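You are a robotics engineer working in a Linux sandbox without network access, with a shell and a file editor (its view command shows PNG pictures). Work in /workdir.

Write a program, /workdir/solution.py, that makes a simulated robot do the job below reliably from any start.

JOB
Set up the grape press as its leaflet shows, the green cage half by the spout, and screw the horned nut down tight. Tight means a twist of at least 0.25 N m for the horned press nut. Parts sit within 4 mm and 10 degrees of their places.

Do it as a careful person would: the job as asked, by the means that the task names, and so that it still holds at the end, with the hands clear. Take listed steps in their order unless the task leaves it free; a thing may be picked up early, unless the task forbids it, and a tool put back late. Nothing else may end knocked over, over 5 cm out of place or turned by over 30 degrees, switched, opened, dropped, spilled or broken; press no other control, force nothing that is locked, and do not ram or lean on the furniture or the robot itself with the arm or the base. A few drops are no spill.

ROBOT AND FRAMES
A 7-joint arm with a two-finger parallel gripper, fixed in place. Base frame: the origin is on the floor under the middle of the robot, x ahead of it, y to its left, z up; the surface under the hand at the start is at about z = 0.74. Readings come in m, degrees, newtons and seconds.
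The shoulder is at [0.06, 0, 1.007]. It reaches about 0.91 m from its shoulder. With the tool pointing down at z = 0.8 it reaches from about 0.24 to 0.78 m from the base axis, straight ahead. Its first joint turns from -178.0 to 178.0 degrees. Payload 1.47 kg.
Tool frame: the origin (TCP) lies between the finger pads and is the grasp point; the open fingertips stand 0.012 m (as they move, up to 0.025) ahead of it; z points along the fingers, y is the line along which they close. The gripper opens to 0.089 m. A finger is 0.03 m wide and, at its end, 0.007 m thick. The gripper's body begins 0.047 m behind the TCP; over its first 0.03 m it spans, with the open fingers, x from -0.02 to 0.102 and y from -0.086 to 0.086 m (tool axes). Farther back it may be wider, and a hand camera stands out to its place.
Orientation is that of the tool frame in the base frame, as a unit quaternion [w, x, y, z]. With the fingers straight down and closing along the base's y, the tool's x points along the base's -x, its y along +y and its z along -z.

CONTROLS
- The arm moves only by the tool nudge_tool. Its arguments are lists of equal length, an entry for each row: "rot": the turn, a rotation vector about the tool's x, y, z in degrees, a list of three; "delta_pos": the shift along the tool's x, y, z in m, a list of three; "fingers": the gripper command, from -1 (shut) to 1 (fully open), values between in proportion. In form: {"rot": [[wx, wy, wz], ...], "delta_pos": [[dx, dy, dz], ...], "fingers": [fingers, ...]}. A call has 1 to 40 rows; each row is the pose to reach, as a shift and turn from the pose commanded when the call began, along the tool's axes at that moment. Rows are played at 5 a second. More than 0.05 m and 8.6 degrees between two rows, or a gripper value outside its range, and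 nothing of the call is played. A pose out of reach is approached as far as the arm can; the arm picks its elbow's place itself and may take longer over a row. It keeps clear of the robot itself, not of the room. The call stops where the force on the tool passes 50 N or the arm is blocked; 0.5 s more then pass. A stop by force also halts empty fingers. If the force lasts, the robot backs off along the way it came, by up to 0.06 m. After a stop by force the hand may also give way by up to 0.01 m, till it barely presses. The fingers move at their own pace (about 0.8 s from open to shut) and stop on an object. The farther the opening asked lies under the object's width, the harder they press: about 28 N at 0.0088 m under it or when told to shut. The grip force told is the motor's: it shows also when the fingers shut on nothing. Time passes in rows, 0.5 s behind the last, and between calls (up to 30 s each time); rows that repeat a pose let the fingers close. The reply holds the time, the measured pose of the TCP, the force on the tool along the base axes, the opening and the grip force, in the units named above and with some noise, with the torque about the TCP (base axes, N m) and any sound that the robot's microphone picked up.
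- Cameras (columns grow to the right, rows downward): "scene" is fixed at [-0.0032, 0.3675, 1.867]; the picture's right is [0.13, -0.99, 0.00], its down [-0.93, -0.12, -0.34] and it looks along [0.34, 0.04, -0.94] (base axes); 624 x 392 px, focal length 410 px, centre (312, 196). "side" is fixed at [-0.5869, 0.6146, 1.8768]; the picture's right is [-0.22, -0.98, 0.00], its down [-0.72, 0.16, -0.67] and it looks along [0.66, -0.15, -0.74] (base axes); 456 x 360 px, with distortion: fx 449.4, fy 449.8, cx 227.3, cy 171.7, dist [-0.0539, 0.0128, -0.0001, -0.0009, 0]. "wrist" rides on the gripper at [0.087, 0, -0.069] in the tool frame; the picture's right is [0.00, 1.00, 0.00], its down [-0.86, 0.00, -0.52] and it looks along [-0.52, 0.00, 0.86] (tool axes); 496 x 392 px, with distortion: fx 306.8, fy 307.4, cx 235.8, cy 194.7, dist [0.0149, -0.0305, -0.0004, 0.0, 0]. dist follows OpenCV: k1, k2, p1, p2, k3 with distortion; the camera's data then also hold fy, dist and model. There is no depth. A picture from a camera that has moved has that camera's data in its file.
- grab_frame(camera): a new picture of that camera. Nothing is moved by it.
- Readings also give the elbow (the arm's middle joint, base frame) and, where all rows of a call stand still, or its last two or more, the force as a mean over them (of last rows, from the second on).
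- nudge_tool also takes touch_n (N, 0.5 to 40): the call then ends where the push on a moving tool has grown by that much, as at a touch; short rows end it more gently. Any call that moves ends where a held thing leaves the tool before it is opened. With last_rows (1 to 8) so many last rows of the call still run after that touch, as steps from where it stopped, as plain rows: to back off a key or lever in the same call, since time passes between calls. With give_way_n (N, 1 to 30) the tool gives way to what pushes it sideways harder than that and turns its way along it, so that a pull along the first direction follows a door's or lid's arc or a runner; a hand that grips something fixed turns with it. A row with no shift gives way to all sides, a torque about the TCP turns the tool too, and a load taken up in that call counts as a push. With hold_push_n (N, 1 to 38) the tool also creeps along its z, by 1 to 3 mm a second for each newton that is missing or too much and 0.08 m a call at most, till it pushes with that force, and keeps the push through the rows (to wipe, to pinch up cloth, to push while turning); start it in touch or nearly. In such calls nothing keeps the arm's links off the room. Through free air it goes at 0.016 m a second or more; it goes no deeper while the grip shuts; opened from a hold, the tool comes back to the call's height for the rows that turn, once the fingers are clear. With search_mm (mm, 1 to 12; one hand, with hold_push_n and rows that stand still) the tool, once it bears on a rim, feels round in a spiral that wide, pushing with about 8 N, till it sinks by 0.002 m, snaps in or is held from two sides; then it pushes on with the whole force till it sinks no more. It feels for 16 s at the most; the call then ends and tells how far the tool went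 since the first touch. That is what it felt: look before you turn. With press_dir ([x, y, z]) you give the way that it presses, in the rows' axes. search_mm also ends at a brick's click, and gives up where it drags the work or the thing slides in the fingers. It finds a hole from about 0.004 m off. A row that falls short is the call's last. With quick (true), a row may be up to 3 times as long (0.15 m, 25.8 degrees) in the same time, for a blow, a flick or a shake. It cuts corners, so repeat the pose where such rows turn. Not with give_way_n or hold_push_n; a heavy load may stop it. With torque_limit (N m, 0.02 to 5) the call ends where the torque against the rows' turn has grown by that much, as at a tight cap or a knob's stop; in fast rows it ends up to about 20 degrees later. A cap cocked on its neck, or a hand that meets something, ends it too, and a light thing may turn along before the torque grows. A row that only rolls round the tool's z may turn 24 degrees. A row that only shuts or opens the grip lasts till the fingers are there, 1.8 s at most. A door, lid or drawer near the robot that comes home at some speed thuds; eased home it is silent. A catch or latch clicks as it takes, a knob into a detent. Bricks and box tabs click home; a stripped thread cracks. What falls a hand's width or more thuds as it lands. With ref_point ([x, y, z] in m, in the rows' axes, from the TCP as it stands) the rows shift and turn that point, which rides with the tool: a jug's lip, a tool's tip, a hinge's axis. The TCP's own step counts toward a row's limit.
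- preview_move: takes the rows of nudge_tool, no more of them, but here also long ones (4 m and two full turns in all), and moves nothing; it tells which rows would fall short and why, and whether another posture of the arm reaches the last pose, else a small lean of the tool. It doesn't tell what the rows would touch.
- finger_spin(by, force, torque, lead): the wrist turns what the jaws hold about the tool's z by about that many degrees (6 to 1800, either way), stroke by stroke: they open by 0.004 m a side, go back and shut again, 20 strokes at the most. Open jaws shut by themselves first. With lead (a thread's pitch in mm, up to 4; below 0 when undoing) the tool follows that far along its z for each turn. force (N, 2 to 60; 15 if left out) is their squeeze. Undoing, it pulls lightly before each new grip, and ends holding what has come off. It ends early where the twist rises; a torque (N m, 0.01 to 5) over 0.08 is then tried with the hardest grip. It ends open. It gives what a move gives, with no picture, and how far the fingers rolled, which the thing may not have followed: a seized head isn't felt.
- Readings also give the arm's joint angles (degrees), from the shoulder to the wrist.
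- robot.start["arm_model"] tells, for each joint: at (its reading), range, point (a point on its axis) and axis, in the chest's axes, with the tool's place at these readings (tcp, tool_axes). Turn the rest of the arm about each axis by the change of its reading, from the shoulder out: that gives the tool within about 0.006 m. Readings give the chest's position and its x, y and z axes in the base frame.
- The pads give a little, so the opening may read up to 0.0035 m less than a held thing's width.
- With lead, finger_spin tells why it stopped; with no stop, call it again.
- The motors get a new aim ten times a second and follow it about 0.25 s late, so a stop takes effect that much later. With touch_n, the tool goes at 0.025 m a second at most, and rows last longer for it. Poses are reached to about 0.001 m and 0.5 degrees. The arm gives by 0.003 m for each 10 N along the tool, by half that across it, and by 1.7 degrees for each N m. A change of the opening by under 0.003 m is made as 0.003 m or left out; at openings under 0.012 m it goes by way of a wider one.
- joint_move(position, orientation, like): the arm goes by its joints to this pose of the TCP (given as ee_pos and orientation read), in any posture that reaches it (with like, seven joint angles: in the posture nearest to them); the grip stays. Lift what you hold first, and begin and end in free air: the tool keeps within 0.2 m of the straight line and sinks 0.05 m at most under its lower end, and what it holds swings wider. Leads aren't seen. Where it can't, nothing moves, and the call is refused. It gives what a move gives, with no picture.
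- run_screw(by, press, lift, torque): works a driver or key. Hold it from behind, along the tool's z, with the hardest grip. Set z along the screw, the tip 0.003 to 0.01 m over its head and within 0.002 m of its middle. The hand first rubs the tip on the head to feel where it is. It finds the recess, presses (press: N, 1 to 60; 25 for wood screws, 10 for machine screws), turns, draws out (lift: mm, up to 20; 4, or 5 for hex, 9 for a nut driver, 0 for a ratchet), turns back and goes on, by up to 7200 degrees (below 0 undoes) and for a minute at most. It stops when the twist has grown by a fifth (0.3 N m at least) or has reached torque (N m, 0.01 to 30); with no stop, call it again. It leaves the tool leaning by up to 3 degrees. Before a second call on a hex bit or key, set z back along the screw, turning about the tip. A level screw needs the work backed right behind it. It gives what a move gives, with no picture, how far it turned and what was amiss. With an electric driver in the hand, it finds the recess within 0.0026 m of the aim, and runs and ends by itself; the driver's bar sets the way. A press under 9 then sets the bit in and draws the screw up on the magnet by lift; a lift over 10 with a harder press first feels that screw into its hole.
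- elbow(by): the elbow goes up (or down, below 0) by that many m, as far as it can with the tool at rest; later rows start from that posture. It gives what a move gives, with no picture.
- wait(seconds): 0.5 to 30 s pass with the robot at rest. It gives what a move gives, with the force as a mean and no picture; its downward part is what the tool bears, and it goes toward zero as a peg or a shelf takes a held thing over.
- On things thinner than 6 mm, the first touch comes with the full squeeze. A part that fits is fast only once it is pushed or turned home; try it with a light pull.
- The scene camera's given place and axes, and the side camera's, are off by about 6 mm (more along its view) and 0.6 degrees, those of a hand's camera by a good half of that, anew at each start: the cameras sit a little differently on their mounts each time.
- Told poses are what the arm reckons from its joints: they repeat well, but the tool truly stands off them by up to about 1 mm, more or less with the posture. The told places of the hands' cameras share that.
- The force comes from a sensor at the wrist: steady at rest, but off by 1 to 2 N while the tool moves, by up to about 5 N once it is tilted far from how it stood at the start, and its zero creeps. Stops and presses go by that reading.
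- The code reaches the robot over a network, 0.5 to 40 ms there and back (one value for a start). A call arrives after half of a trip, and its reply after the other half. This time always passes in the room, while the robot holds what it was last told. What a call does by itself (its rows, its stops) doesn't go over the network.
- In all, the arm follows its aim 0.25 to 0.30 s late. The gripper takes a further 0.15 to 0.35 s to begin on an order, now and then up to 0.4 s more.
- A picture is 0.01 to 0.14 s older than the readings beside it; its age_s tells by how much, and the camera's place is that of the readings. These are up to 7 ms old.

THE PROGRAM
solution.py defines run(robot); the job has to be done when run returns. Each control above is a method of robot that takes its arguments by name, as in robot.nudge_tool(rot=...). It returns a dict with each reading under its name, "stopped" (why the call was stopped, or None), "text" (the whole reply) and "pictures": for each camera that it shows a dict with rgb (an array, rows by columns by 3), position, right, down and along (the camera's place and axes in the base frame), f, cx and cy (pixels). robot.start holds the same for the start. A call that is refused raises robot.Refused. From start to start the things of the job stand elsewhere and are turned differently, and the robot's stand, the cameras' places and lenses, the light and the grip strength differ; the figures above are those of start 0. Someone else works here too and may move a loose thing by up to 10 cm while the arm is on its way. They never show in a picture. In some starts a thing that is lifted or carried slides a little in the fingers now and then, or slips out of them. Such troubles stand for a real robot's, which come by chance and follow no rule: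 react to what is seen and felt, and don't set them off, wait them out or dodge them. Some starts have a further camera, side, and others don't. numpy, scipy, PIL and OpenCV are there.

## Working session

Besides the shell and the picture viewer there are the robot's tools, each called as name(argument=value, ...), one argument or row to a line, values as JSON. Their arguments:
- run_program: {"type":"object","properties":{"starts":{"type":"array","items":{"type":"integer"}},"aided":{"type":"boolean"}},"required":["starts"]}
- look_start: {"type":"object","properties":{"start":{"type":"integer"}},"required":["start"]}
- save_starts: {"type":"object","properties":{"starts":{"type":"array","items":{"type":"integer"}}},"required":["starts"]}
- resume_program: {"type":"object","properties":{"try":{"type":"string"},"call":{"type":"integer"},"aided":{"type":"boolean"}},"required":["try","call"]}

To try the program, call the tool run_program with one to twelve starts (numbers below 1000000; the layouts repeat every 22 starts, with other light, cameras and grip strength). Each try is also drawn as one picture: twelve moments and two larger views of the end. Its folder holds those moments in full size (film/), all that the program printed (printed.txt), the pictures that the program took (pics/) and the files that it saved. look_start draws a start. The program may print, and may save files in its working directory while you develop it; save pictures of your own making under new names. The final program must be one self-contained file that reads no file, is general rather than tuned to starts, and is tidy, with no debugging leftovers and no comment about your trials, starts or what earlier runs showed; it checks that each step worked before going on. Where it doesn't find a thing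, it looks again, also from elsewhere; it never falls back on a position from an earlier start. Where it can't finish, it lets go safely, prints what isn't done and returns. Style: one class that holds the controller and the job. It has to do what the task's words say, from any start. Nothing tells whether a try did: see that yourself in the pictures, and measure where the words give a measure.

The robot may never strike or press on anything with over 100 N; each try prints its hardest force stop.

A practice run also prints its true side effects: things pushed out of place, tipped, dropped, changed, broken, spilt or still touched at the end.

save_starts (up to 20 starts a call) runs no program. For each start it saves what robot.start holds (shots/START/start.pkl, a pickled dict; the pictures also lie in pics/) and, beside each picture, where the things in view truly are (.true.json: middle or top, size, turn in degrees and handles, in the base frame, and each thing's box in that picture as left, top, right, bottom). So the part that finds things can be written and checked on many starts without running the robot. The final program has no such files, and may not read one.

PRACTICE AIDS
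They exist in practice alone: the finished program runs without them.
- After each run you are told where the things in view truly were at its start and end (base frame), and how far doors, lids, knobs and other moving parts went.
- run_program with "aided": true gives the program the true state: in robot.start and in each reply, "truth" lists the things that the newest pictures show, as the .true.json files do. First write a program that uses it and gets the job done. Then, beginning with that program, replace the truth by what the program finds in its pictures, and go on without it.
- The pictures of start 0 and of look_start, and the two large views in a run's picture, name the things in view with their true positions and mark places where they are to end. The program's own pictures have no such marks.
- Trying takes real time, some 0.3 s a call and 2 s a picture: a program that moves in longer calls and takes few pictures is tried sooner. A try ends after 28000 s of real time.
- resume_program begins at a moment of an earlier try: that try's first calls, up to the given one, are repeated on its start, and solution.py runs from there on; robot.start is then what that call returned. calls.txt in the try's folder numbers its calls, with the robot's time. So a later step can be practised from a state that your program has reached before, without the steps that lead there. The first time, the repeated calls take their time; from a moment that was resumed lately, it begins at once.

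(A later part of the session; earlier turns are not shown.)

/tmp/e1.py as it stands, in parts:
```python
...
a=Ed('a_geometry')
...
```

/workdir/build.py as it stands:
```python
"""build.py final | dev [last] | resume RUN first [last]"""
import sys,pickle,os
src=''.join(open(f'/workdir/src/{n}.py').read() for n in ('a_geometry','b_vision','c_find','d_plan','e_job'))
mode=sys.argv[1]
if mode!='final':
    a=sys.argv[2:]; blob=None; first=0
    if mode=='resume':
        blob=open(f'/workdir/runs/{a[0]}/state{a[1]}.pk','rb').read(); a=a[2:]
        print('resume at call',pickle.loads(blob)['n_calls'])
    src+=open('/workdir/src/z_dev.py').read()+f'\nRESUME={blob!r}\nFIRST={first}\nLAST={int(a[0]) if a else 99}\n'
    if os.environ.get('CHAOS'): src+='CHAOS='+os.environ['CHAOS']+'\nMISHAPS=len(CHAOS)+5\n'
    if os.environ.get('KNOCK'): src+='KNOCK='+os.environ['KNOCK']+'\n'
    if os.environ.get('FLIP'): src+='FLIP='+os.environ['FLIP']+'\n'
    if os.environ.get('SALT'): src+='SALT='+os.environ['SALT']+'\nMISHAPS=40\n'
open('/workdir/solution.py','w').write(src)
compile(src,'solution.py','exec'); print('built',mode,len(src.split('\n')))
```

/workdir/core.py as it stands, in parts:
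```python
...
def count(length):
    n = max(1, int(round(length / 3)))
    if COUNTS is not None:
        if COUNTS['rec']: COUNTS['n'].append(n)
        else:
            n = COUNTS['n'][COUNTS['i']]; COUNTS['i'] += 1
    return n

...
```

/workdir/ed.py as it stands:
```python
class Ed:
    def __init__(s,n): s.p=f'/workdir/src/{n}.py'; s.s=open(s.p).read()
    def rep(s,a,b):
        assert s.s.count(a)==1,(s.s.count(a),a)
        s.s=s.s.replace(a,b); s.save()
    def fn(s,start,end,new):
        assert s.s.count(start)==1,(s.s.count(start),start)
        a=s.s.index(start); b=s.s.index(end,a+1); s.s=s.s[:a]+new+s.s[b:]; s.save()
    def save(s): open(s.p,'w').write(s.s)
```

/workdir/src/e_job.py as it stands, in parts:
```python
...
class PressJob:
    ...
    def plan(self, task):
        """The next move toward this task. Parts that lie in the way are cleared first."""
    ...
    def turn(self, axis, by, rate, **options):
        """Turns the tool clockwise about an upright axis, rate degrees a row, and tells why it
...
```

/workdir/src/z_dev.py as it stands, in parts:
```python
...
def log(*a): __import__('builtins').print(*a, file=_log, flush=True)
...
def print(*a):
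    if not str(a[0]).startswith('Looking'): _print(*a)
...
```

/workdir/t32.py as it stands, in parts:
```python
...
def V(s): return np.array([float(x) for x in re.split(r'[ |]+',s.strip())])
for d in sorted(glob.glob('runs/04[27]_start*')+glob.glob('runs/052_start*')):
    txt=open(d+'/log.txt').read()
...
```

```bash
cd /workdir && python3 t32.py | grep "block\|inhand"; sed "s#glob.glob('runs/04\[27\]_start\*')+glob.glob('runs/052_start\*')#glob.glob('runs/055_start*')#" t32.py > t32b.py && python3 t32b.py; for s in 98 105 106 107 108 110 111 112 113; do echo $s $(awk '/=== step end/{f=1} f' runs/055_start$s/log.txt | grep "block" | sed 's/block of layer/L/; s/ 0.0 0.0\]/]/; s/ *block //' | sort -t L -k2); done
```

```text
inhand xyz | pressfit xy | held-seat xy | after-seat xy (pads axes) lean
(4, 'block') 35 [-1.    0.    0.    0.1   0.01 -0.02 -0.1   0.71  0.02  0.  ] sd [0.53 0.05 0.38 0.25 0.18 0.54 0.42 0.55 0.49]
(5, 'block') 35 [-0.7   0.   -0.1   0.09 -0.03 -0.09  0.07  0.91  0.02  0.  ] sd [0.35 0.05 0.53 0.24 0.24 0.52 0.53 0.49 0.5 ]
(6, 'block') 34 [-1.15  0.   -0.05  0.16  0.07  0.3   0.05  1.5   0.2   8.  ] sd [0.4  0.09 0.59 0.19 0.21 0.49 0.39 0.56 0.43]
(7, 'block') 34 [-1.05  0.    0.    0.31  0.03  0.5   0.05  1.65  0.1   8.  ] sd [0.3  0.1  0.4  0.23 0.23 0.42 0.24 0.79 0.39]
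(8, 'block') 34 [-0.65  0.   -0.1   0.06 -0.06  0.15  0.1   0.65  0.15  0.  ] sd [0.49 0.05 0.59 0.21 0.16 0.3  0.59 0.79 0.66]
(9, 'block') 34 [-0.95  0.    0.    0.16  0.05  0.1   0.01  0.86  0.    0.  ] sd [0.37 0.1  0.34 0.18 0.19 0.42 0.35 0.39 0.39]
inhand xyz | pressfit xy | held-seat xy | after-seat xy (pads axes) lean
(0, 'strainer') 9 [ 0.2   0.   -0.2   0.2   0.01  0.6  -0.1   0.7   0.3   0.  ] sd [0.29 0.09 0.23 0.2  0.15 0.39 0.17 0.37 1.1 ]
(1, 'sleeve') 9 [-0.9   0.    0.2   0.29 -0.03  0.42 -0.14  1.13  0.07 28.  ] sd [0.37 0.05 0.27 0.11 0.14 0.25 0.48 0.2  0.47]
(2, 'board') 9 [-0.2   0.2  -0.2   0.29  0.03  0.16  0.15  0.59  0.28 16.  ] sd [0.42 0.22 0.29 0.18 0.18 0.47 0.36 0.26 0.41]
(3, 'board') 9 [ 0.2  -0.1   0.6   0.06 -0.08 -0.    0.19  0.5   0.3  16.  ] sd [0.25 0.2  0.54 0.29 0.21 0.58 0.52 0.62 0.5 ]
(4, 'block') 9 [-0.8   0.   -0.1   0.17  0.14 -0.98 -0.05  0.   -0.06  0.  ] sd [0.39 0.05 0.54 0.13 0.15 0.4  0.41 0.53 0.46]
(5, 'block') 9 [-0.4   0.    0.2   0.35 -0.01 -0.78  0.19  0.04  0.31  0.  ] sd [0.49 0.07 0.83 0.15 0.25 0.47 0.34 0.86 0.21]
(6, 'block') 9 [-1.1   0.    0.4   0.08 -0.02 -1.01 -0.39  0.31 -0.2   8.  ] sd [0.17 0.14 0.41 0.16 0.12 0.35 0.49 0.35 0.64]
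(7, 'block') 9 [-0.6   0.    0.3   0.35 -0.01 -0.9  -0.19  0.1  -0.    8.  ] sd [0.66 0.05 0.69 0.4  0.21 0.49 0.24 1.03 0.64]
(8, 'block') 9 [-0.7  -0.1  -0.2   0.25 -0.08 -0.49  0.12  0.01  0.12  0.  ] sd [0.25 0.05 0.37 0.18 0.12 0.2  0.31 0.36 0.44]
(9, 'block') 9 [-0.8   0.1   0.1   0.26  0.06 -0.59 -0.28 -0.29  0.09  0.  ] sd [0.29 0.14 0.32 0.06 0.2  0.32 0.41 0.41 0.34]
(10, 'black') 9 [-0.1   0.9   0.5   0.08 -0.06  0.3   0.2   0.7   0.1  15.  ] sd [0.65 0.14 0.57 0.23 0.16 0.46 0.34 0.54 0.46]
(11, 'green') 9 [-0.3  -0.9   0.4   0.22 -0.04  0.2   0.2   0.5   0.2   0.  ] sd [0.22 0.04 0.26 0.28 0.11 0.36 0.12 0.69 0.21]
(12, 'pin') 9 [ 0.   -0.3  -0.3   0.21  0.13  0.1  -0.2   0.1   0.    0.  ] sd [0.29 0.24 0.52 0.12 0.14 0.29 0.39 0.21 0.21]
(13, 'pin') 9 [-0.8   0.5  -0.3   0.13  0.04  0.1   0.2   0.3   0.    0.  ] sd [0.22 0.26 0.34 0.26 0.2  0.6  0.47 0.27 0.67]
(14, 'plate') 9 [ 0.    0.    0.1   0.06 -0.07 -0.11 -0.18  0.29 -0.21  0.  ] sd [ 0.21 -0.    0.42  0.13  0.07  0.55  0.31  0.52  0.31]
(15, 'ring') 8 [-0.45  0.    0.4   0.07  0.06  0.04 -0.08  0.55  0.18  0.  ] sd [0.19 0.05 0.44 0.13 0.08 0.47 0.27 0.55 0.37]
(16, 'nut') 9 [-0.3   0.    0.    0.27  0.12  0.1   0.1   0.5   0.    0.  ] sd [0.45 0.05 0.98 0.16 0.07 0.15 0.32 0.1  0.1 ]
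98 [-0.5 27.7 50.1|175.1] L 1 [1.2 -28.0 50.1|5.2] L 1 [-26.4 -1.6 74.1|-89.4] L 2 [27.0 0.5 74.0|-89.3] L 2 [-0.8 26.6 98.1|-178.7] L 3 [0.6 -27.5 98.1|-178.5] L 3
105 [-0.3 28.1 50.1|-4.6] L 1 [0.9 -26.9 50.3|-4.5] L 1 [-27.9 -1.0 74.2|91.1] L 2 [27.2 0.9 74.1|90.5] L 2 [0.2 26.7 98.1|1.3] L 3 [1.2 -26.5 98.2|1.8] L 3
106 [-0.1 -27.3 50.1|-175.1] L 1 [0.3 28.2 50.2|175.2] L 1 [-27.2 -0.2 74.1|-89.2] L 2 [27.0 0.3 74.1|-89.2] L 2 [-0.4 27.4 98.1|-178.4] L 3 [0.3 -26.9 98.1|-178.0] L 3
107 [-0.4 28.1 50.1|175.2] L 1 [0.3 -28.2 50.1|-174.9] L 1 [-27.4 -0.8 74.1|-89.1] L 2 [26.4 1.6 74.1|91.1] L 2 [-0.3 -26.1 98.1|-178.4] L 3 [-0.4 26.5 98.1|-178.6] L 3
108 [1.2 27.4 50.1|-175.3] L 1 [1.7 -27.7 50.1|3.4] L 1 [-26.4 -0.2 74.1|90.7] L 2 [27.0 -0.5 74.1|-89.0] L 2 [-0.6 27.8 98.1|-178.1] L 3 [0.6 -27.2 98.1|-178.2] L 3
110 [-0.8 -28.4 50.0|-175.3] L 1 [0.8 28.2 50.1|-4.9] L 1 [-26.2 -0.7 74.1|90.5] L 2 [28.1 0.1 74.1|-89.4] L 2 [-1.0 26.9 98.1|-178.2] L 3 [0.8 -26.9 98.2|-178.2] L 3
111 [0.1 -28.3 50.1|-175.1] L 1 [0.5 29.0 50.1|175.6] L 1 [-27.2 -1.2 74.1|-89.5] L 2 [27.5 1.7 74.1|90.8] L 2 [-0.0 27.9 98.2|-173.3] L 3 [1.6 -27.1 98.1|-178.6] L 3
112 [-0.1 -28.5 50.1|-175.3] L 1 [-0.1 26.9 50.1|-4.4] L 1 [-26.8 -0.5 74.1|-89.6] L 2 [26.6 -0.6 74.1|-89.3] L 2 [-1.2 27.0 98.2|-178.5] L 3 [0.7 -27.5 98.1|-178.1] L 3
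113 [-0.4 27.5 50.1|175.4] L 1 [-0.7 -28.6 50.0|4.8] L 1 [-26.0 -0.4 74.1|-89.3] L 2 [28.1 1.7 74.1|90.6] L 2 [-0.4 27.1 98.1|-178.5] L 3 [0.8 -27.5 98.1|-178.7] L 3
```

```bash
cd /workdir && cp src_bak9/d_plan.py src/d_plan.py && python3 - <<'E'
from ed import Ed
e=Ed('e_job')
e.rep('''                stiff = self.turn(axis, 160 - self.reading["joint angles"][6], 2.5 if slack < 1.5 else 7,
                                  hold_push_n=4, torque_limit=0.35)
''','''                rate, limit = (2.5, 0.18) if slack < 1.5 else (7, 0.35)    # a late stop drags the stack round
                stiff = self.turn(axis, 160 - self.reading["joint angles"][6], rate,
                                  hold_push_n=4, torque_limit=limit)
''')
e.rep('''        self.tight = False

''','''        self.doubts = Counter()    # how often each check by sight has failed at the present step
        self.tight = False

''')
e.rep('''    def grasp(self, plan):
''','''    def confirm(self, fit, least, complaint):
        """Raises the complaint if the picture hardly supports the fit. A part that is found again
        and doubted again shows faintly in this light, so less is asked each time."""
        if fit.mean < least * 0.8 ** self.doubts[complaint] and fit.count.sum() > 15:
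            self.doubts[complaint] += 1
            raise RuntimeError(complaint)

    def grasp(self, plan):
''')
e.rep('''        if fit.mean < 0.2 and fit.count.sum() > 15:
            raise RuntimeError(f"the {thing.name} is not where it was")
''','''        self.confirm(fit, 0.2, f"the {thing.name} is not where it was")
''')
e.rep('''        if fit.mean < 0.25 and fit.count.sum() > 15:
            raise RuntimeError(f"the {thing.name} does not lie in the fingers as it should")
''','''        self.confirm(fit, 0.25, f"the {thing.name} does not lie in the fingers as it should")
''')
e.rep('''            thing.task = task
        plan.pick.way.cost -= 0.7''','''            thing.task = task
            self.doubts.clear()
        plan.pick.way.cost -= 0.7''')
E
awk 'length>110{print FILENAME": "FNR}' src/[a-e]_*.py; python3 build.py dev; diff -r src src_bak9
```

```text
built dev 2195
diff -r src/b_vision.py src_bak9/b_vision.py
22,29d21
< def by_hue(view):
<     """The view with its brightness all but taken out, so that glints hardly show as edges."""
<     if not hasattr(view, "hue"):
<         mix = np.array([[12, 12, 12], [130, -130, 0], [260, 0, -260]], np.float32)
<         view.hue = np.log(cv2.GaussianBlur(view.rgb, (0, 0), 0.7) + 8) @ mix.T
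<     return Bag(**{**vars(view), "tone": view.hue})
< 
< 
diff -r src/c_find.py src_bak9/c_find.py
121,122d120
<     if name == "sleeve" and abs(pose[2, 2]) < 0.65:    # lying, it has a glint much clearer than its flanks
<         views = [by_hue(view) for view in views]
diff -r src/e_job.py src_bak9/e_job.py
32d31
<         self.doubts = Counter()    # how often each check by sight has failed at the present step
606,612d604
<     def confirm(self, fit, least, complaint):
<         """Raises the complaint if the picture hardly supports the fit. A part that is found again
<         and doubted again shows faintly in this light, so less is asked each time."""
<         if fit.mean < least * 0.8 ** self.doubts[complaint] and fit.count.sum() > 15:
<             self.doubts[complaint] += 1
<             raise RuntimeError(complaint)
< 
621c613,614
<         self.confirm(fit, 0.2, f"the {thing.name} is not where it was")
---
>         if fit.mean < 0.2 and fit.count.sum() > 15:
>             raise RuntimeError(f"the {thing.name} is not where it was")
638c631,632
<         self.confirm(fit, 0.25, f"the {thing.name} does not lie in the fingers as it should")
---
>         if fit.mean < 0.25 and fit.count.sum() > 15:
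>             raise RuntimeError(f"the {thing.name} does not lie in the fingers as it should")
685,686d678
<         if thing.name == "block":    # seen from one end, it seems to lie 1 mm farther off than it does
<             local = local @ frame(x=-np.sign(thing.way.pads[0, 0]))
759d750
<             self.doubts.clear()
829,831c820,821
<                 rate, limit = (2.5, 0.18) if slack < 1.5 else (7, 0.35)    # a late stop drags the stack round
<                 stiff = self.turn(axis, 160 - self.reading["joint angles"][6], rate,
<                                   hold_push_n=4, torque_limit=limit)
---
>                 stiff = self.turn(axis, 160 - self.reading["joint angles"][6], 2.5 if slack < 1.5 else 7,
>                                   hold_push_n=4, torque_limit=0.35)
```

run_program(
  starts=[109,107,114,115,116,117,118,119,120,121],
)

```text
start 109: the program ran to its end; ended at 1991 s after 1013 calls; force stops 0; side effects: none; picture: runs/056_start109/film.png
truly, at the start (base frame, m): black-banded cage half middle [0.288, 0.754, 0.781], turned -56.0 degrees; green-banded cage half middle [0.196, 0.634, 0.781], turned -53.0 degrees; half-moon board middle [0.586, 0.372, 0.756], turned -51.0 degrees; half-moon board middle [0.724, 0.206, 0.756], turned -37.0 degrees; press block middle [0.428, 0.285, 0.752], turned 49.0 degrees; press block middle [0.467, 0.24, 0.752], turned 26.0 degrees; press block middle [0.533, 0.214, 0.752], turned 40.0 degrees; press block middle [0.551, 0.151, 0.752], turned 47.0 degrees; press block middle [0.619, 0.14, 0.752], turned 46.0 degrees; press block middle [0.599, 0.039, 0.752], turned 36.0 degrees; spindle sleeve middle [0.342, 0.3, 0.77], turned -63.0 degrees; red pressure plate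 middle [0.129, 0.491, 0.75], turned -30.0 degrees; brass thrust ring middle [0.192, 0.374, 0.744], turned -62.0 degrees; cage pin middle [0.428, 0.144, 0.779], turned -45.0 degrees; cage pin middle [0.459, 0.114, 0.779], turned -45.0 degrees; brass spout strainer middle [0.495, 0.078, 0.775], turned 45.0 degrees
truly, at the end (base frame, m): black-banded cage half middle [0.401, 0.472, 0.817], turned 135.0 degrees; green-banded cage half middle [0.349, 0.42, 0.817], turned -45.0 degrees; half-moon board middle [0.401, 0.471, 0.792], turned -43.0 degrees; half-moon board middle [0.351, 0.421, 0.792], turned 134.0 degrees; press block middle [0.395, 0.426, 0.802], turned 40.0 degrees; press block middle [0.355, 0.466, 0.802], turned 49.0 degrees; press block middle [0.395, 0.464, 0.826], turned -47.0 degrees; press block middle [0.355, 0.427, 0.826], turned 133.0 degrees; press block middle [0.356, 0.466, 0.85], turned 42.0 degrees; press block middle [0.393, 0.426, 0.85], turned 43.0 degrees; spindle sleeve middle [0.375, 0.445, 0.806], turned -77.0 degrees; red pressure plate middle [0.376, 0.446, 0.871], turned -48.0 degrees; brass thrust ring middle [0.375, 0.446, 0.886], turned -66.0 degrees; cage pin middle [0.443, 0.378, 0.833], turned -180.0 degrees; cage pin middle [0.306, 0.514, 0.833], turned 60.0 degrees; brass spout strainer middle [0.291, 0.361, 0.795], turned 135.0 degrees
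The press is set up and tight.

start 107: the program ran to its end; ended at 1621 s after 843 calls; force stops 0; side effects: none; picture: runs/056_start107/film.png
truly, at the start (base frame, m): black-banded cage half middle [0.223, 0.734, 0.781], turned -36.0 degrees; green-banded cage half middle [0.126, 0.627, 0.781], turned -43.0 degrees; half-moon board middle [0.53, 0.39, 0.756], turned -42.0 degrees; half-moon board middle [0.754, 0.277, 0.756], turned -43.0 degrees; press block middle [0.429, 0.297, 0.752], turned 40.0 degrees; press block middle [0.495, 0.27, 0.752], turned 57.0 degrees; press block middle [0.55, 0.242, 0.752], turned 37.0 degrees; press block middle [0.549, 0.163, 0.752], turned 40.0 degrees; press block middle [0.627, 0.176, 0.752], turned 45.0 degrees; press block middle [0.686, 0.106, 0.752], turned 79.0 degrees; spindle sleeve middle [0.349, 0.233, 0.77], turned -11.0 degrees; red pressure plate middle [0.128, 0.487, 0.75], turned -46.0 degrees; brass thrust ring middle [0.22, 0.41, 0.744], turned -49.0 degrees; cage pin middle [0.428, 0.144, 0.779], turned -45.0 degrees; cage pin middle [0.459, 0.114, 0.779], turned -45.0 degrees; brass spout strainer middle [0.495, 0.078, 0.775], turned 45.0 degrees
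truly, at the end (base frame, m): black-banded cage half middle [0.4, 0.471, 0.817], turned 135.0 degrees; green-banded cage half middle [0.349, 0.419, 0.817], turned -45.0 degrees; half-moon board middle [0.4, 0.47, 0.792], turned -45.0 degrees; half-moon board middle [0.351, 0.42, 0.792], turned 135.0 degrees; press block middle [0.395, 0.425, 0.802], turned 40.0 degrees; press block middle [0.355, 0.465, 0.802], turned 50.0 degrees; press block middle [0.395, 0.464, 0.826], turned 135.0 degrees; press block middle [0.357, 0.424, 0.826], turned -45.0 degrees; press block middle [0.356, 0.463, 0.85], turned 45.0 degrees; press block middle [0.394, 0.425, 0.85], turned 45.0 degrees; spindle sleeve middle [0.375, 0.445, 0.806], turned 20.0 degrees; red pressure plate middle [0.375, 0.444, 0.872], turned 135.0 degrees; brass thrust ring middle [0.375, 0.445, 0.886], turned -139.0 degrees; cage pin middle [0.442, 0.377, 0.833], turned -179.0 degrees; cage pin middle [0.306, 0.513, 0.833], turned -60.0 degrees; brass spout strainer middle [0.292, 0.361, 0.795], turned -45.0 degrees
The press is set up and tight.

start 114: the program ran to its end; ended at 1881 s after 960 calls; force stops 0; side effects: none; picture: runs/056_start114/film.png
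truly, at the start (base frame, m): black-banded cage half middle [0.211, 0.709, 0.781], turned -48.0 degrees; green-banded cage half middle [0.149, 0.586, 0.781], turned -40.0 degrees; half-moon board middle [0.586, 0.363, 0.756], turned -34.0 degrees; half-moon board middle [0.72, 0.196, 0.756], turned -59.0 degrees; press block middle [0.421, 0.312, 0.752], turned 66.0 degrees; press block middle [0.474, 0.25, 0.752], turned 27.0 degrees; press block middle [0.549, 0.223, 0.752], turned 45.0 degrees; press block middle [0.564, 0.179, 0.752], turned 48.0 degrees; press block middle [0.593, 0.13, 0.752], turned 61.0 degrees; press block middle [0.596, 0.021, 0.752], turned 50.0 degrees; spindle sleeve middle [0.356, 0.253, 0.77], turned -57.0 degrees; red pressure plate middle [0.062, 0.473, 0.75], turned -50.0 degrees; brass thrust ring middle [0.204, 0.321, 0.744], turned -13.0 degrees; cage pin middle [0.428, 0.144, 0.779], turned -45.0 degrees; cage pin middle [0.459, 0.114, 0.779], turned -45.0 degrees; brass spout strainer middle [0.495, 0.078, 0.775], turned 45.0 degrees
truly, at the end (base frame, m): black-banded cage half middle [0.402, 0.472, 0.817], turned 135.0 degrees; green-banded cage half middle [0.349, 0.42, 0.817], turned -45.0 degrees; half-moon board middle [0.399, 0.471, 0.792], turned -45.0 degrees; half-moon board middle [0.351, 0.421, 0.792], turned 135.0 degrees; press block middle [0.393, 0.424, 0.802], turned -141.0 degrees; press block middle [0.355, 0.465, 0.802], turned 50.0 degrees; press block middle [0.356, 0.465, 0.85], turned -136.0 degrees; press block middle [0.356, 0.426, 0.826], turned -45.0 degrees; press block middle [0.395, 0.464, 0.826], turned 134.0 degrees; press block middle [0.393, 0.425, 0.85], turned -137.0 degrees;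 spindle sleeve middle [0.374, 0.446, 0.806], turned 33.0 degrees; red pressure plate middle [0.375, 0.445, 0.872], turned 133.0 degrees; brass thrust ring middle [0.375, 0.445, 0.886], turned -105.0 degrees; cage pin middle [0.443, 0.377, 0.833], turned -180.0 degrees; cage pin middle [0.307, 0.514, 0.833], turned -147.0 degrees; brass spout strainer middle [0.291, 0.362, 0.795], turned -45.0 degrees
The press is set up and tight.

start 115: the program ran to its end; ended at 1841 s after 941 calls; force stops 0; side effects: none; picture: runs/056_start115/film.png
truly, at the start (base frame, m): black-banded cage half middle [0.19, 0.761, 0.781], turned -26.0 degrees; green-banded cage half middle [0.05, 0.703, 0.781], turned -43.0 degrees; half-moon board middle [0.47, 0.476, 0.756], turned -46.0 degrees; half-moon board middle [0.623, 0.273, 0.756], turned -37.0 degrees; press block middle [0.317, 0.313, 0.752], turned 63.0 degrees; press block middle [0.409, 0.308, 0.752], turned 45.0 degrees; press block middle [0.455, 0.29, 0.752], turned 46.0 degrees; press block middle [0.472, 0.235, 0.752], turned 36.0 degrees; press block middle [0.513, 0.193, 0.752], turned 40.0 degrees; press block middle [0.594, 0.144, 0.752], turned 47.0 degrees; spindle sleeve middle [0.279, 0.395, 0.77], turned -11.0 degrees; red pressure plate middle [0.003, 0.542, 0.75], turned -47.0 degrees; brass thrust ring middle [0.18, 0.508, 0.744], turned -57.0 degrees; cage pin middle [0.358, 0.215, 0.779], turned -45.0 degrees; cage pin middle [0.388, 0.185, 0.779], turned -45.0 degrees; brass spout strainer middle [0.424, 0.148, 0.775], turned 45.0 degrees
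truly, at the end (base frame, m): black-banded cage half middle [0.33, 0.543, 0.817], turned 135.0 degrees; green-banded cage half middle [0.278, 0.491, 0.817], turned -45.0 degrees; half-moon board middle [0.328, 0.542, 0.792], turned -45.0 degrees; half-moon board middle [0.281, 0.491, 0.792], turned 134.0 degrees; press block middle [0.324, 0.497, 0.802], turned 40.0 degrees; press block middle [0.325, 0.535, 0.826], turned 131.0 degrees; press block middle [0.285, 0.499, 0.826], turned 132.0 degrees; press block middle [0.286, 0.537, 0.802], turned 48.0 degrees; press block middle [0.288, 0.538, 0.85], turned 40.0 degrees; press block middle [0.323, 0.497, 0.85], turned 41.0 degrees; spindle sleeve middle [0.305, 0.516, 0.806], turned 94.0 degrees; red pressure plate middle [0.304, 0.517, 0.871], turned -51.0 degrees; brass thrust ring middle [0.305, 0.517, 0.886], turned 147.0 degrees; cage pin middle [0.372, 0.449, 0.833], turned 180.0 degrees; cage pin middle [0.236, 0.585, 0.833], turned 60.0 degrees; brass spout strainer middle [0.221, 0.433, 0.795], turned -45.0 degrees
The press is set up and tight.

start 116: the program ran to its end; ended at 1611 s after 864 calls; force stops 0; side effects: none; picture: runs/056_start116/film.png
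truly, at the start (base frame, m): black-banded cage half middle [0.305, 0.705, 0.781], turned -36.0 degrees; green-banded cage half middle [0.212, 0.608, 0.781], turned -41.0 degrees; half-moon board middle [0.546, 0.397, 0.756], turned -26.0 degrees; half-moon board middle [0.685, 0.222, 0.756], turned -52.0 degrees; press block middle [0.385, 0.246, 0.752], turned 51.0 degrees; press block middle [0.493, 0.255, 0.752], turned 36.0 degrees; press block middle [0.519, 0.21, 0.752], turned 47.0 degrees; press block middle [0.545, 0.159, 0.752], turned 49.0 degrees; press block middle [0.6, 0.128, 0.752], turned 50.0 degrees; press block middle [0.624, 0.079, 0.752], turned 50.0 degrees; spindle sleeve middle [0.278, 0.223, 0.77], turned -34.0 degrees; red pressure plate middle [0.106, 0.519, 0.75], turned -43.0 degrees; brass thrust ring middle [0.213, 0.386, 0.744], turned -54.0 degrees; cage pin middle [0.428, 0.144, 0.779], turned -45.0 degrees; cage pin middle [0.459, 0.114, 0.779], turned -45.0 degrees; brass spout strainer middle [0.495, 0.078, 0.775], turned 45.0 degrees
truly, at the end (base frame, m): black-banded cage half middle [0.4, 0.472, 0.817], turned 135.0 degrees; green-banded cage half middle [0.349, 0.419, 0.817], turned -45.0 degrees; half-moon board middle [0.4, 0.47, 0.792], turned -45.0 degrees; half-moon board middle [0.35, 0.42, 0.792], turned 134.0 degrees; press block middle [0.396, 0.424, 0.802], turned 40.0 degrees; press block middle [0.396, 0.465, 0.826], turned 131.0 degrees; press block middle [0.357, 0.466, 0.802], turned -131.0 degrees; press block middle [0.356, 0.428, 0.826], turned 132.0 degrees; press block middle [0.358, 0.467, 0.85], turned 40.0 degrees; press block middle [0.393, 0.426, 0.85], turned 41.0 degrees; spindle sleeve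 middle [0.375, 0.446, 0.806], turned 117.0 degrees; red pressure plate middle [0.376, 0.446, 0.871], turned -51.0 degrees; brass thrust ring middle [0.376, 0.446, 0.886], turned -135.0 degrees; cage pin middle [0.443, 0.377, 0.833], turned -180.0 degrees; cage pin middle [0.306, 0.513, 0.833], turned 90.0 degrees; brass spout strainer middle [0.291, 0.363, 0.795], turned -45.0 degrees
The press is set up and tight.

start 117: the program ran to its end; ended at 1656 s after 874 calls; force stops 0; side effects: none; picture: runs/056_start117/film.png
truly, at the start (base frame, m): black-banded cage half middle [0.617, 0.223, 0.781], turned -96.0 degrees; green-banded cage half middle [0.48, 0.252, 0.781], turned -100.0 degrees; half-moon board middle [0.613, -0.157, 0.756], turned -90.0 degrees; half-moon board middle [0.654, -0.402, 0.756], turned -84.0 degrees; press block middle [0.401, -0.139, 0.752], turned -23.0 degrees; press block middle [0.489, -0.199, 0.752], turned 2.0 degrees; press block middle [0.469, -0.261, 0.752], turned 13.0 degrees; press block middle [0.51, -0.321, 0.752], turned 0.0 degrees; press block middle [0.459, -0.382, 0.752], turned 5.0 degrees; press block middle [0.405, -0.457, 0.752], turned 37.0 degrees; spindle sleeve middle [0.309, -0.095, 0.77], turned -61.0 degrees; red pressure plate middle [0.332, 0.205, 0.75], turned -99.0 degrees; brass thrust ring middle [0.416, 0.073, 0.744], turned -116.0 degrees; cage pin middle [0.355, -0.251, 0.779], turned -90.0 degrees; cage pin middle [0.355, -0.294, 0.779], turned -90.0 degrees; brass spout strainer middle [0.355, -0.345, 0.775], turned 0.0 degrees
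truly, at the end (base frame, m): black-banded cage half middle [0.568, 0.0, 0.817], turned 90.0 degrees; green-banded cage half middle [0.493, 0.0, 0.817], turned -90.0 degrees; half-moon board middle [0.565, -0.001, 0.792], turned -91.0 degrees; half-moon board middle [0.496, -0.002, 0.792], turned 90.0 degrees; press block middle [0.53, 0.027, 0.802], turned 5.0 degrees; press block middle [0.529, -0.029, 0.802], turned -6.0 degrees; press block middle [0.556, -0.002, 0.826], turned 88.0 degrees; press block middle [0.503, 0.001, 0.826], turned 88.0 degrees; press block middle [0.531, 0.027, 0.85], turned -3.0 degrees; press block middle [0.527, -0.027, 0.85], turned -3.0 degrees; spindle sleeve middle [0.531, -0.001, 0.806], turned -61.0 degrees; red pressure plate middle [0.53, -0.001, 0.871], turned 86.0 degrees; brass thrust ring middle [0.53, 0.0, 0.886], turned 60.0 degrees; cage pin middle [0.53, -0.097, 0.833], turned 135.0 degrees; cage pin middle [0.53, 0.096, 0.833], turned 0.0 degrees; brass spout strainer middle [0.412, 0.001, 0.795], turned 90.0 degrees
The press is set up and tight.

start 118: the program ran to its end; ended at 1754 s after 898 calls; force stops 0; side effects: none; picture: runs/056_start118/film.png
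truly, at the start (base frame, m): black-banded cage half middle [0.298, 0.627, 0.781], turned -53.0 degrees; green-banded cage half middle [0.171, 0.565, 0.781], turned -51.0 degrees; half-moon board middle [0.519, 0.371, 0.756], turned -41.0 degrees; half-moon board middle [0.745, 0.225, 0.756], turned -79.0 degrees; press block middle [0.449, 0.29, 0.752], turned 39.0 degrees; press block middle [0.482, 0.238, 0.752], turned 48.0 degrees; press block middle [0.525, 0.217, 0.752], turned 46.0 degrees; press block middle [0.563, 0.185, 0.752], turned 40.0 degrees; press block middle [0.601, 0.131, 0.752], turned 40.0 degrees; press block middle [0.639, 0.043, 0.752], turned 26.0 degrees; spindle sleeve middle [0.357, 0.295, 0.77], turned -25.0 degrees; red pressure plate middle [0.101, 0.478, 0.75], turned -47.0 degrees; brass thrust ring middle [0.247, 0.429, 0.744], turned -80.0 degrees; cage pin middle [0.428, 0.144, 0.779], turned -45.0 degrees; cage pin middle [0.459, 0.114, 0.779], turned -45.0 degrees; brass spout strainer middle [0.495, 0.078, 0.775], turned 45.0 degrees
truly, at the end (base frame, m): black-banded cage half middle [0.401, 0.472, 0.817], turned 135.0 degrees; green-banded cage half middle [0.348, 0.42, 0.817], turned -45.0 degrees; half-moon board middle [0.401, 0.469, 0.792], turned -45.0 degrees; half-moon board middle [0.35, 0.421, 0.792], turned 135.0 degrees; press block middle [0.395, 0.425, 0.802], turned 40.0 degrees; press block middle [0.355, 0.465, 0.802], turned 48.0 degrees; press block middle [0.394, 0.464, 0.826], turned 135.0 degrees; press block middle [0.356, 0.426, 0.826], turned 135.0 degrees; press block middle [0.356, 0.464, 0.85], turned 46.0 degrees; press block middle [0.395, 0.426, 0.85], turned 46.0 degrees; spindle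 sleeve middle [0.375, 0.446, 0.806], turned 141.0 degrees; red pressure plate middle [0.375, 0.445, 0.872], turned 135.0 degrees; brass thrust ring middle [0.376, 0.445, 0.886], turned 85.0 degrees; cage pin middle [0.443, 0.377, 0.833], turned 180.0 degrees; cage pin middle [0.307, 0.514, 0.833], turned -135.0 degrees; brass spout strainer middle [0.292, 0.363, 0.795], turned -45.0 degrees
The press is set up and tight.

start 119: the program ran to its end; ended at 1810 s after 950 calls; force stops 0; side effects: none; picture: runs/056_start119/film.png
truly, at the start (base frame, m): black-banded cage half middle [0.3, 0.71, 0.781], turned -46.0 degrees; green-banded cage half middle [0.121, 0.6, 0.781], turned -43.0 degrees; half-moon board middle [0.544, 0.44, 0.756], turned -41.0 degrees; half-moon board middle [0.694, 0.209, 0.756], turned -44.0 degrees; press block middle [0.444, 0.286, 0.752], turned 56.0 degrees; press block middle [0.481, 0.244, 0.752], turned 43.0 degrees; press block middle [0.533, 0.228, 0.752], turned 51.0 degrees; press block middle [0.622, 0.307, 0.752], turned 45.0 degrees; press block middle [0.581, 0.156, 0.752], turned 43.0 degrees; press block middle [0.592, 0.076, 0.752], turned 26.0 degrees; spindle sleeve middle [0.252, 0.287, 0.77], turned -82.0 degrees; red pressure plate middle [0.099, 0.481, 0.75], turned -36.0 degrees; brass thrust ring middle [0.228, 0.439, 0.744], turned -8.0 degrees; cage pin middle [0.428, 0.144, 0.779], turned -45.0 degrees; cage pin middle [0.459, 0.114, 0.779], turned -45.0 degrees; brass spout strainer middle [0.495, 0.078, 0.775], turned 45.0 degrees
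truly, at the end (base frame, m): black-banded cage half middle [0.401, 0.472, 0.817], turned 135.0 degrees; green-banded cage half middle [0.349, 0.419, 0.817], turned -45.0 degrees; half-moon board middle [0.4, 0.47, 0.792], turned -45.0 degrees; half-moon board middle [0.351, 0.42, 0.792], turned 134.0 degrees; press block middle [0.396, 0.425, 0.802], turned 40.0 degrees; press block middle [0.356, 0.466, 0.802], turned -132.0 degrees; press block middle [0.396, 0.464, 0.826], turned 132.0 degrees; press block middle [0.356, 0.427, 0.826], turned -47.0 degrees; press block middle [0.357, 0.467, 0.85], turned 41.0 degrees; press block middle [0.394, 0.426, 0.85], turned 42.0 degrees; spindle sleeve middle [0.375, 0.446, 0.806], turned -157.0 degrees; red pressure plate middle [0.375, 0.446, 0.871], turned -49.0 degrees; brass thrust ring middle [0.376, 0.446, 0.886], turned -133.0 degrees; cage pin middle [0.442, 0.377, 0.833], turned -180.0 degrees; cage pin middle [0.306, 0.513, 0.833], turned 45.0 degrees; brass spout strainer middle [0.291, 0.361, 0.796], turned -45.0 degrees
The press is set up and tight.

start 120: the program ran to its end; ended at 1765 s after 912 calls; force stops 0; side effects: none; picture: runs/056_start120/film.png
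truly, at the start (base frame, m): black-banded cage half middle [0.22, 0.726, 0.781], turned -48.0 degrees; green-banded cage half middle [0.152, 0.614, 0.781], turned -40.0 degrees; half-moon board middle [0.538, 0.379, 0.756], turned -60.0 degrees; half-moon board middle [0.689, 0.221, 0.756], turned -28.0 degrees; press block middle [0.406, 0.291, 0.752], turned 37.0 degrees; press block middle [0.47, 0.252, 0.752], turned 48.0 degrees; press block middle [0.495, 0.207, 0.752], turned 49.0 degrees; press block middle [0.553, 0.188, 0.752], turned 48.0 degrees; press block middle [0.591, 0.151, 0.752], turned 44.0 degrees; press block middle [0.638, 0.06, 0.752], turned 40.0 degrees; spindle sleeve middle [0.361, 0.324, 0.77], turned -69.0 degrees; red pressure plate middle [0.111, 0.503, 0.75], turned -42.0 degrees; brass thrust ring middle [0.174, 0.44, 0.744], turned -74.0 degrees; cage pin middle [0.428, 0.144, 0.779], turned -45.0 degrees; cage pin middle [0.459, 0.114, 0.779], turned -45.0 degrees; brass spout strainer middle [0.495, 0.078, 0.775], turned 45.0 degrees
truly, at the end (base frame, m): black-banded cage half middle [0.401, 0.472, 0.817], turned 135.0 degrees; green-banded cage half middle [0.349, 0.419, 0.817], turned -45.0 degrees; half-moon board middle [0.399, 0.47, 0.792], turned -45.0 degrees; half-moon board middle [0.351, 0.421, 0.792], turned 135.0 degrees; press block middle [0.394, 0.426, 0.802], turned 40.0 degrees; press block middle [0.356, 0.465, 0.802], turned -131.0 degrees; press block middle [0.395, 0.465, 0.826], turned 131.0 degrees; press block middle [0.355, 0.428, 0.826], turned 132.0 degrees; press block middle [0.358, 0.468, 0.85], turned 40.0 degrees; press block middle [0.392, 0.426, 0.85], turned 41.0 degrees; spindle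 sleeve middle [0.375, 0.446, 0.806], turned -160.0 degrees; red pressure plate middle [0.375, 0.447, 0.871], turned -50.0 degrees; brass thrust ring middle [0.376, 0.446, 0.886], turned -79.0 degrees; cage pin middle [0.443, 0.377, 0.833], turned 180.0 degrees; cage pin middle [0.307, 0.513, 0.833], turned 45.0 degrees; brass spout strainer middle [0.291, 0.363, 0.795], turned 135.0 degrees
The press is set up and tight.

start 121: the program ran to its end; ended at 1986 s after 1022 calls; force stops 0; side effects: none; picture: runs/056_start121/film.png
truly, at the start (base frame, m): black-banded cage half middle [0.276, 0.688, 0.781], turned -60.0 degrees; green-banded cage half middle [0.152, 0.613, 0.781], turned -40.0 degrees; half-moon board middle [0.575, 0.383, 0.756], turned -75.0 degrees; half-moon board middle [0.71, 0.239, 0.756], turned -48.0 degrees; press block middle [0.441, 0.314, 0.752], turned 64.0 degrees; press block middle [0.497, 0.267, 0.752], turned 45.0 degrees; press block middle [0.516, 0.215, 0.752], turned 52.0 degrees; press block middle [0.555, 0.18, 0.752], turned 38.0 degrees; press block middle [0.626, 0.161, 0.752], turned 35.0 degrees; press block middle [0.589, 0.012, 0.752], turned 33.0 degrees; spindle sleeve middle [0.378, 0.229, 0.77], turned -41.0 degrees; red pressure plate middle [0.076, 0.45, 0.75], turned -51.0 degrees; brass thrust ring middle [0.222, 0.364, 0.744], turned -32.0 degrees; cage pin middle [0.428, 0.144, 0.779], turned -45.0 degrees; cage pin middle [0.459, 0.114, 0.779], turned -45.0 degrees; brass spout strainer middle [0.495, 0.078, 0.775], turned 45.0 degrees
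truly, at the end (base frame, m): black-banded cage half middle [0.4, 0.472, 0.817], turned 135.0 degrees; green-banded cage half middle [0.349, 0.42, 0.817], turned -45.0 degrees; half-moon board middle [0.401, 0.47, 0.792], turned -45.0 degrees; half-moon board middle [0.35, 0.421, 0.792], turned 135.0 degrees; press block middle [0.354, 0.465, 0.802], turned -130.0 degrees; press block middle [0.395, 0.425, 0.802], turned 39.0 degrees; press block middle [0.395, 0.463, 0.826], turned 133.0 degrees; press block middle [0.355, 0.427, 0.826], turned 133.0 degrees; press block middle [0.356, 0.464, 0.85], turned -138.0 degrees; press block middle [0.392, 0.424, 0.85], turned 42.0 degrees; spindle sleeve middle [0.374, 0.446, 0.806], turned -26.0 degrees; red pressure plate middle [0.375, 0.445, 0.871], turned 131.0 degrees; brass thrust ring middle [0.374, 0.444, 0.886], turned -78.0 degrees; cage pin middle [0.443, 0.378, 0.833], turned -180.0 degrees; cage pin middle [0.306, 0.515, 0.833], turned -128.0 degrees; brass spout strainer middle [0.292, 0.363, 0.795], turned 135.0 degrees
The press is set up and tight.
```

```bash
cd /workdir; python3 sm.py 056; cat > t39.py <<'E'
import re,glob
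P={109:-3,107:0,114:-2,115:-6,116:-6,117:-4,118:0,119:-4,120:-5,121:-4}
for s,p in sorted(P.items(),key=lambda a:a[1]):
    d=glob.glob(f'runs/056_start{s}')[0]; L=open(d+'/log.txt').read().split('=== step 17')[-1].split('\n')
    print('---',s,p)
    K=[l for l in L if re.match(r'  (nut|turn|tighten)',l)]
    calls=open(d+'/calls.txt').read().split('\n'); nw=0
    for c in calls[::-1]:
        if 'grab' in c: break
        nw+='wait' in c
    for l in K[-6:]: print(l[:52] if l.startswith('  nut') else l[:170])
    print('  waits',nw)
E
python3 t39.py
```

```text
056_start107 last step 17 
  s12 catch1
056_start109 last step 17 
  s2 @106 p26 carry: board slipped out of fingers now board[-63 194 0|171] todo 15; @152 p36 carry: board slipped out of fingers now board[-63 72 0|130] todo 15; 
  s5 @294 p64 carry: block slipped out of fingers now block[95 170 0|165] todo 12; 
  s10 catch1 @490 p100 grasp: hand did not get to its place (stopped in row 7: force on t now black[-181 -320 0|-14] todo 7; catch1
056_start114 last step 17 
  s6 @241 p49 grasp: fingers closed to 0 mm on block now block[14 394 0|-165] todo 11; @280 p59 carry: block slipped out of fingers now block[-50 336 0|-146] todo 11; 
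  s7 slide5/0 
  s8 @388 p81 carry: block slipped out of fingers now block[32 283 0|179] todo 9;
056_start115 last step 17 
  s3 @147 p33 grasp: fingers closed to 0 mm on board now board[-53 443 0|-173] todo 14; 
  s10 staged:black 
  s15 staged:ring
056_start116 last step 17
056_start117 last step 17 
  s15 staged:ring
056_start118 last step 17 
  s3 staged:board 
  s9 slide17/3 
  s11 slide6/1 
  s15 staged:ring
056_start119 last step 17 
  s7 slide15/0 
  s9 @337 p68 carry: block slipped out of fingers now block[40 223 0|169] todo 8; 
  s10 @409 p84 inspect: black does not show in fingers as it should now black[-171 -248 0|6] todo 7; 
  s11 slide6/1
056_start120 last step 17 
  s1 staged:sleeve 
  s2 @139 p31 grasp: fingers closed to 0 mm on board now board[-70 222 0|161] todo 15;
056_start121 last step 17 
  s2 @112 p27 grasp: fingers closed to 0 mm on board now board[-22 238 0|152] todo 15; 
  s4 @217 p49 carry: block slipped out of fingers now block[53 141 0|-161] todo 13; 
  s13 @538 p107 carry: pin slipped out of fingers now pin[145 205 3|-88 86 0] todo 4; 
  s15 @653 p129 carry: ring slipped out of fingers now ring[119 -67 0|-11] todo 2; staged:ring
--- 115 -6
  nut [-0.1 -0.1 152.0|-137.1 0.0 0.0] [0.72 0.58 0.
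  turn 180 2.5 [0.1 0.1 177.7|42.7 0.2 180.0] [-2.9, -0.9, 2.0] [0.09, -0.18, -0.04] 153.6 None
  nut [-0.2 -0.1 151.2|-136.9 0.0 0.0] [0.72 0.55 0.
  turn 180 2.5 [-0.4 0.2 177.0|149.4 -0.2 -179.9] [-1.3, -1.4, 0.7] [-0.03, 0.07, -0.19] 50.8 stopped in row 31: the torque 
  nut [0.1 0.1 150.9|-29.6 0.0 0.0] [0.77 0.43 0.29 
  tighten True -0.03 [0.03, -0.02, 0.01, 0.09, 0.32, 0.26, 0.31, 0.15, 0.17, 0.45, 0.28, 0.25, 0.5, 0.53]
  waits 55
--- 116 -6
  nut [-0.3 0.1 152.2|-149.5 0.0 0.0] [0.72 0.54 0.3
  turn 180 2.5 [-0.4 0.1 177.4|30.4 -0.6 179.7] [-4.0, -5.4, 4.4] [-0.23, 0.02, -0.04] 155.7 None
  nut [-0.1 0.1 151.2|-149.8 0.0 0.0] [0.76 0.55 0.3
  turn 180 2.5 [-0.3 0.4 177.6|152.9 -0.3 -179.8] [-0.4, 0.8, 0.4] [-0.14, -0.01, -0.14] 36.3 stopped in row 24: the torque 
  nut [0.2 0.2 150.7|-27.0 0.0 0.0] [0.8  0.51 0.36 
  tighten True 0.0 [0.32, 0.47, 0.44, 0.58, 0.37, 0.5, 0.49, 0.69, 0.44, 0.51, 0.43, 0.49, 0.74, 0.59]
  waits 70
--- 120 -5
  nut [-0.5 0.2 151.8|-149.2 0.0 0.0] [0.76 0.6  0.5
  turn 180 2.5 [-0.5 -0.3 176.4|30.4 0.3 -180.0] [-1.7, 0.9, 3.6] [-0.07, -0.07, 0.06] 155.6 None
  nut [-0.5 0.0 151.1|-149.6 0.0 0.0] [0.78 0.65 0.5
  turn 180 2.5 [-0.2 0.1 177.5|153.2 -0.2 180.0] [-1.9, 1.5, -0.7] [0.09, -0.05, 0.02] 36.1 stopped in row 24: the torque 
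  nut [-0.4 -0.0 150.7|-26.6 0.0 0.0] [0.77 0.55 0.3
  tighten True 0.04 [0.24, 0.5, 0.3, 0.23, 0.19, 0.51, 0.25, 0.4, 0.4, 0.54, 0.42, 0.46, 0.56, 0.64]
  waits 61
--- 117 -4
  nut [-0.3 -0.1 151.7|-160.1 0.0 0.0] [0.83 0.6  0.
  turn 180 2.5 [0.2 -0.1 177.1|19.7 -0.1 179.9] [-2.2, 1.0, 4.2] [0.09, 0.06, -0.01] 159.3 None
  nut [-0.1 -0.0 150.9|-159.5 0.0 0.0] [0.77 0.55 0.
  turn 181 2.5 [-0.0 -0.2 177.3|153.0 -0.3 179.8] [-0.2, -0.8, -0.6] [0.19, -0.04, -0.08] 26.5 stopped in row 20: the torque 
  nut [-0.2 -0.1 150.7|153.4 0.0 0.0] [0.79 0.52 0.4
  tighten True 0.0 [0.24, 0.36, 0.48, 0.37, 0.39, 0.41, 0.45, 0.57, 0.5, 0.32, 0.37, 0.4, 0.59, 0.61]
  waits 64
--- 119 -4
  nut [-0.0 0.0 152.3|-149.5 0.0 0.0] [0.73 0.57 0.4
  turn 180 2.5 [-0.8 -0.3 177.4|30.9 -0.1 179.9] [-0.9, -1.0, 3.7] [0.01, 0.05, -0.01] 155.2 None
  nut [-0.0 0.0 151.2|-148.6 0.0 0.0] [0.72 0.55 0.4
  turn 181 2.5 [-0.0 0.4 177.4|144.2 -0.0 -179.9] [0.4, 0.3, 3.0] [-0.22, 0.01, -0.15] 44.5 stopped in row 28: the torque 
  nut [0.0 0.0 150.6|-35.3 0.0 0.0] [0.76 0.43 0.31 
  tighten True 0.0 [0.52, 0.42, 0.38, 0.5, 0.29, 0.48, 0.48, 0.57, 0.34, 0.41, 0.37, 0.37, 0.7, 0.6]
  waits 66
--- 121 -4
  nut [-0.3 -0.1 151.9|-149.6 0.0 0.0] [0.8  0.63 0.
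  turn 180 2.5 [0.1 0.1 177.1|30.2 -0.2 -180.0] [0.4, 0.4, 3.6] [-0.05, 0.07, -0.05] 155.7 None
  nut [-0.1 -0.1 151.0|-149.9 0.0 0.0] [0.8  0.65 0.
  turn 180 2.5 [0.1 -0.3 177.8|150.2 -0.1 180.0] [0.7, 0.5, 1.4] [-0.29, 0.03, 0.03] 38.8 stopped in row 25: the torque 
  nut [0.1 -0.1 150.8|-29.6 0.0 0.0] [0.81 0.62 0.44
  tighten True 0.0 [-0.03, 0.06, 0.1, 0.09, 0.27, 0.26, 0.27, 0.22, 0.22, 0.21, 0.14, 0.45, 0.58, 0.52]
  waits 57
--- 109 -3
  nut [0.1 -0.3 152.0|-149.2 0.0 0.0] [0.64 0.46 0.3
  turn 180 2.5 [0.9 0.2 177.4|30.1 0.2 -179.9] [-0.5, -1.9, 3.8] [-0.04, 0.02, -0.07] 155.9 None
  nut [0.1 -0.2 151.2|-149.3 0.0 0.0] [0.66 0.44 0.3
  turn 180 2.5 [0.3 -0.3 177.3|151.8 -0.3 179.9] [1.1, -1.5, 0.0] [0.09, 0.01, 0.01] 37.4 stopped in row 25: the torque 
  nut [-0.0 -0.1 150.6|-27.4 0.0 0.0] [0.67 0.39 0.2
  tighten True -0.03 [0.14, 0.24, 0.24, 0.34, 0.18, 0.2, 0.18, 0.17, 0.13, 0.25, 0.35, 0.37, 0.53, 0.58]
  waits 56
--- 114 -2
  nut [-0.3 -0.1 152.0|-149.7 0.0 0.0] [0.77 0.57 0.
  turn 180 2.5 [-0.0 -0.2 176.6|30.4 -0.2 -180.0] [-0.3, -1.3, 4.9] [0.08, -0.09, 0.02] 155.6 None
  nut [0.0 -0.2 151.1|-148.9 0.0 0.0] [0.75 0.57 0.4
  turn 181 2.5 [0.3 -0.3 176.8|155.9 -0.2 -179.9] [-0.5, 0.7, 0.1] [0.16, -0.04, -0.01] 33.3 stopped in row 24: the torque 
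  nut [-0.3 -0.4 150.9|157.6 0.0 0.0] [0.78 0.51 0.4
  tighten True 0.0 [0.23, 0.22, 0.23, 0.37, 0.28, 0.31, 0.44, 0.38, 0.22, 0.32, 0.28, 0.43, 0.56, 0.54]
  waits 52
--- 107 0
  nut [-0.3 -0.1 151.9|-149.2 0.0 0.0] [0.74 0.56 0.
  turn 181 2.5 [-0.5 -0.2 177.1|30.5 0.5 -179.9] [-0.3, 2.5, 2.5] [-0.02, -0.08, 0.04] 155.5 None
  nut [-0.2 -0.2 150.8|-149.0 0.0 0.0] [0.78 0.57 0.
  turn 180 2.5 [0.2 -0.5 177.2|157.5 -0.2 180.0] [-0.3, 0.2, 0.5] [0.03, -0.03, -0.2] 31.9 stopped in row 23: the torque 
  nut [-0.5 -0.3 150.7|158.0 0.0 0.0] [0.8  0.57 0.4
  tighten True 0.0 [0.38, 0.27, 0.33, 0.24, 0.36, 0.28, 0.49, 0.55, 0.34, 0.42, 0.39, 0.46, 0.6, 0.67]
  waits 55
--- 118 0
  nut [-0.3 0.0 152.0|-150.1 0.0 0.0] [0.74 0.61 0.4
  turn 180 2.5 [0.2 0.4 177.0|30.4 0.1 -179.9] [-0.2, -2.1, 3.6] [0.23, 0.09, 0.06] 155.7 None
  nut [-0.4 -0.0 151.0|-150.0 0.0 0.0] [0.72 0.53 0.
  turn 179 2.5 [-0.7 0.0 177.6|157.7 -0.1 179.9] [-0.1, -2.1, 0.8] [0.4, 0.05, -0.17] 31.6 stopped in row 23: the torque 
  nut [-0.4 0.3 150.8|158.2 0.0 0.0] [0.79 0.56 0.45
  tighten True 0.01 [0.32, 0.29, 0.29, 0.29, 0.3, 0.36, 0.32, 0.5, 0.38, 0.46, 0.4, 0.49, 0.63, 0.66]
  waits 52
```

```bash
cd /workdir && tail -14 runs/056_start107/calls.txt; tail -32 runs/056_start107/log.txt | head -8 | cut -c1-200; cat > solution.py <<'E'
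import numpy as np
def run(robot):
    out=[]
    for k in range(125):
        r=robot.nudge_tool(rot=[[0,0,-0.75],[0,0,-1.5]],delta_pos=[[0,0,0]]*2,fingers=[-1,-1])
        a=r['moment'][2]
        r=robot.wait(seconds=0.5)
        out.append('%.2f/%.2f'%(a,r['moment'][2]))
        if k%25==24: print(k,r['joint angles'][6],r['gripper_width'],r['contact_force'],' '.join(out)); out=[]
    print(robot.start['gripper_width'],robot.start['moment'],robot.start['joint angles'])
E
```

```text
830 1604.3 s nudge_tool
831 1605.3 s wait
832 1606.0 s nudge_tool
833 1607.1 s wait
834 1607.8 s nudge_tool
835 1608.9 s wait
836 1610.0 s nudge_tool
837 1611.8 s nudge_tool
838 1613.1 s nudge_tool
839 1614.6 s wait
840 1616.4 s nudge_tool
841 1618.3 s nudge_tool
842 1619.1 s nudge_tool
843 1621.0 s nudge_tool
  nut [-0.2 -0.2 150.8|-149.0 0.0 0.0] [0.78 0.57 0.4  0.4  0.36 0.35 0.42]
  719 nudge40 t1494.2 [0.2 -0.5 177.2|157.5 -0.2 180.0] F[-0.3, 0.2, 0.5] w38.1 hold_push_n=4 torque_limit=0.18 STOP stopped in row 23: the torque grew by the amount asked; the 
  turn 180 2.5 [0.2 -0.5 177.2|157.5 -0.2 180.0] [-0.3, 0.2, 0.5] [0.03, -0.03, -0.2] 31.9 stopped in row 23: the torque 
  pic 122
  727 nudge4 t1504.1 [-0.7 -0.3 176.7|157.8 -0.2 180.0] F[-0.2, 0.6, 0.1] w38.1 
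  nut [-0.5 -0.3 150.7|158.0 0.0 0.0] [0.8  0.57 0.42 0.43 0.43 0.37 0.41]
  768 nudge2 t1544.6 [-0.4 -0.4 176.5|127.0 -0.0 179.8] F[-3.8, -2.4, 0.8] w37.8 
  800 nudge2 t1575.8 [-0.5 0.4 176.5|104.3 -0.1 179.9] F[-0.3, -3.8, 0.3] w37.8 
```

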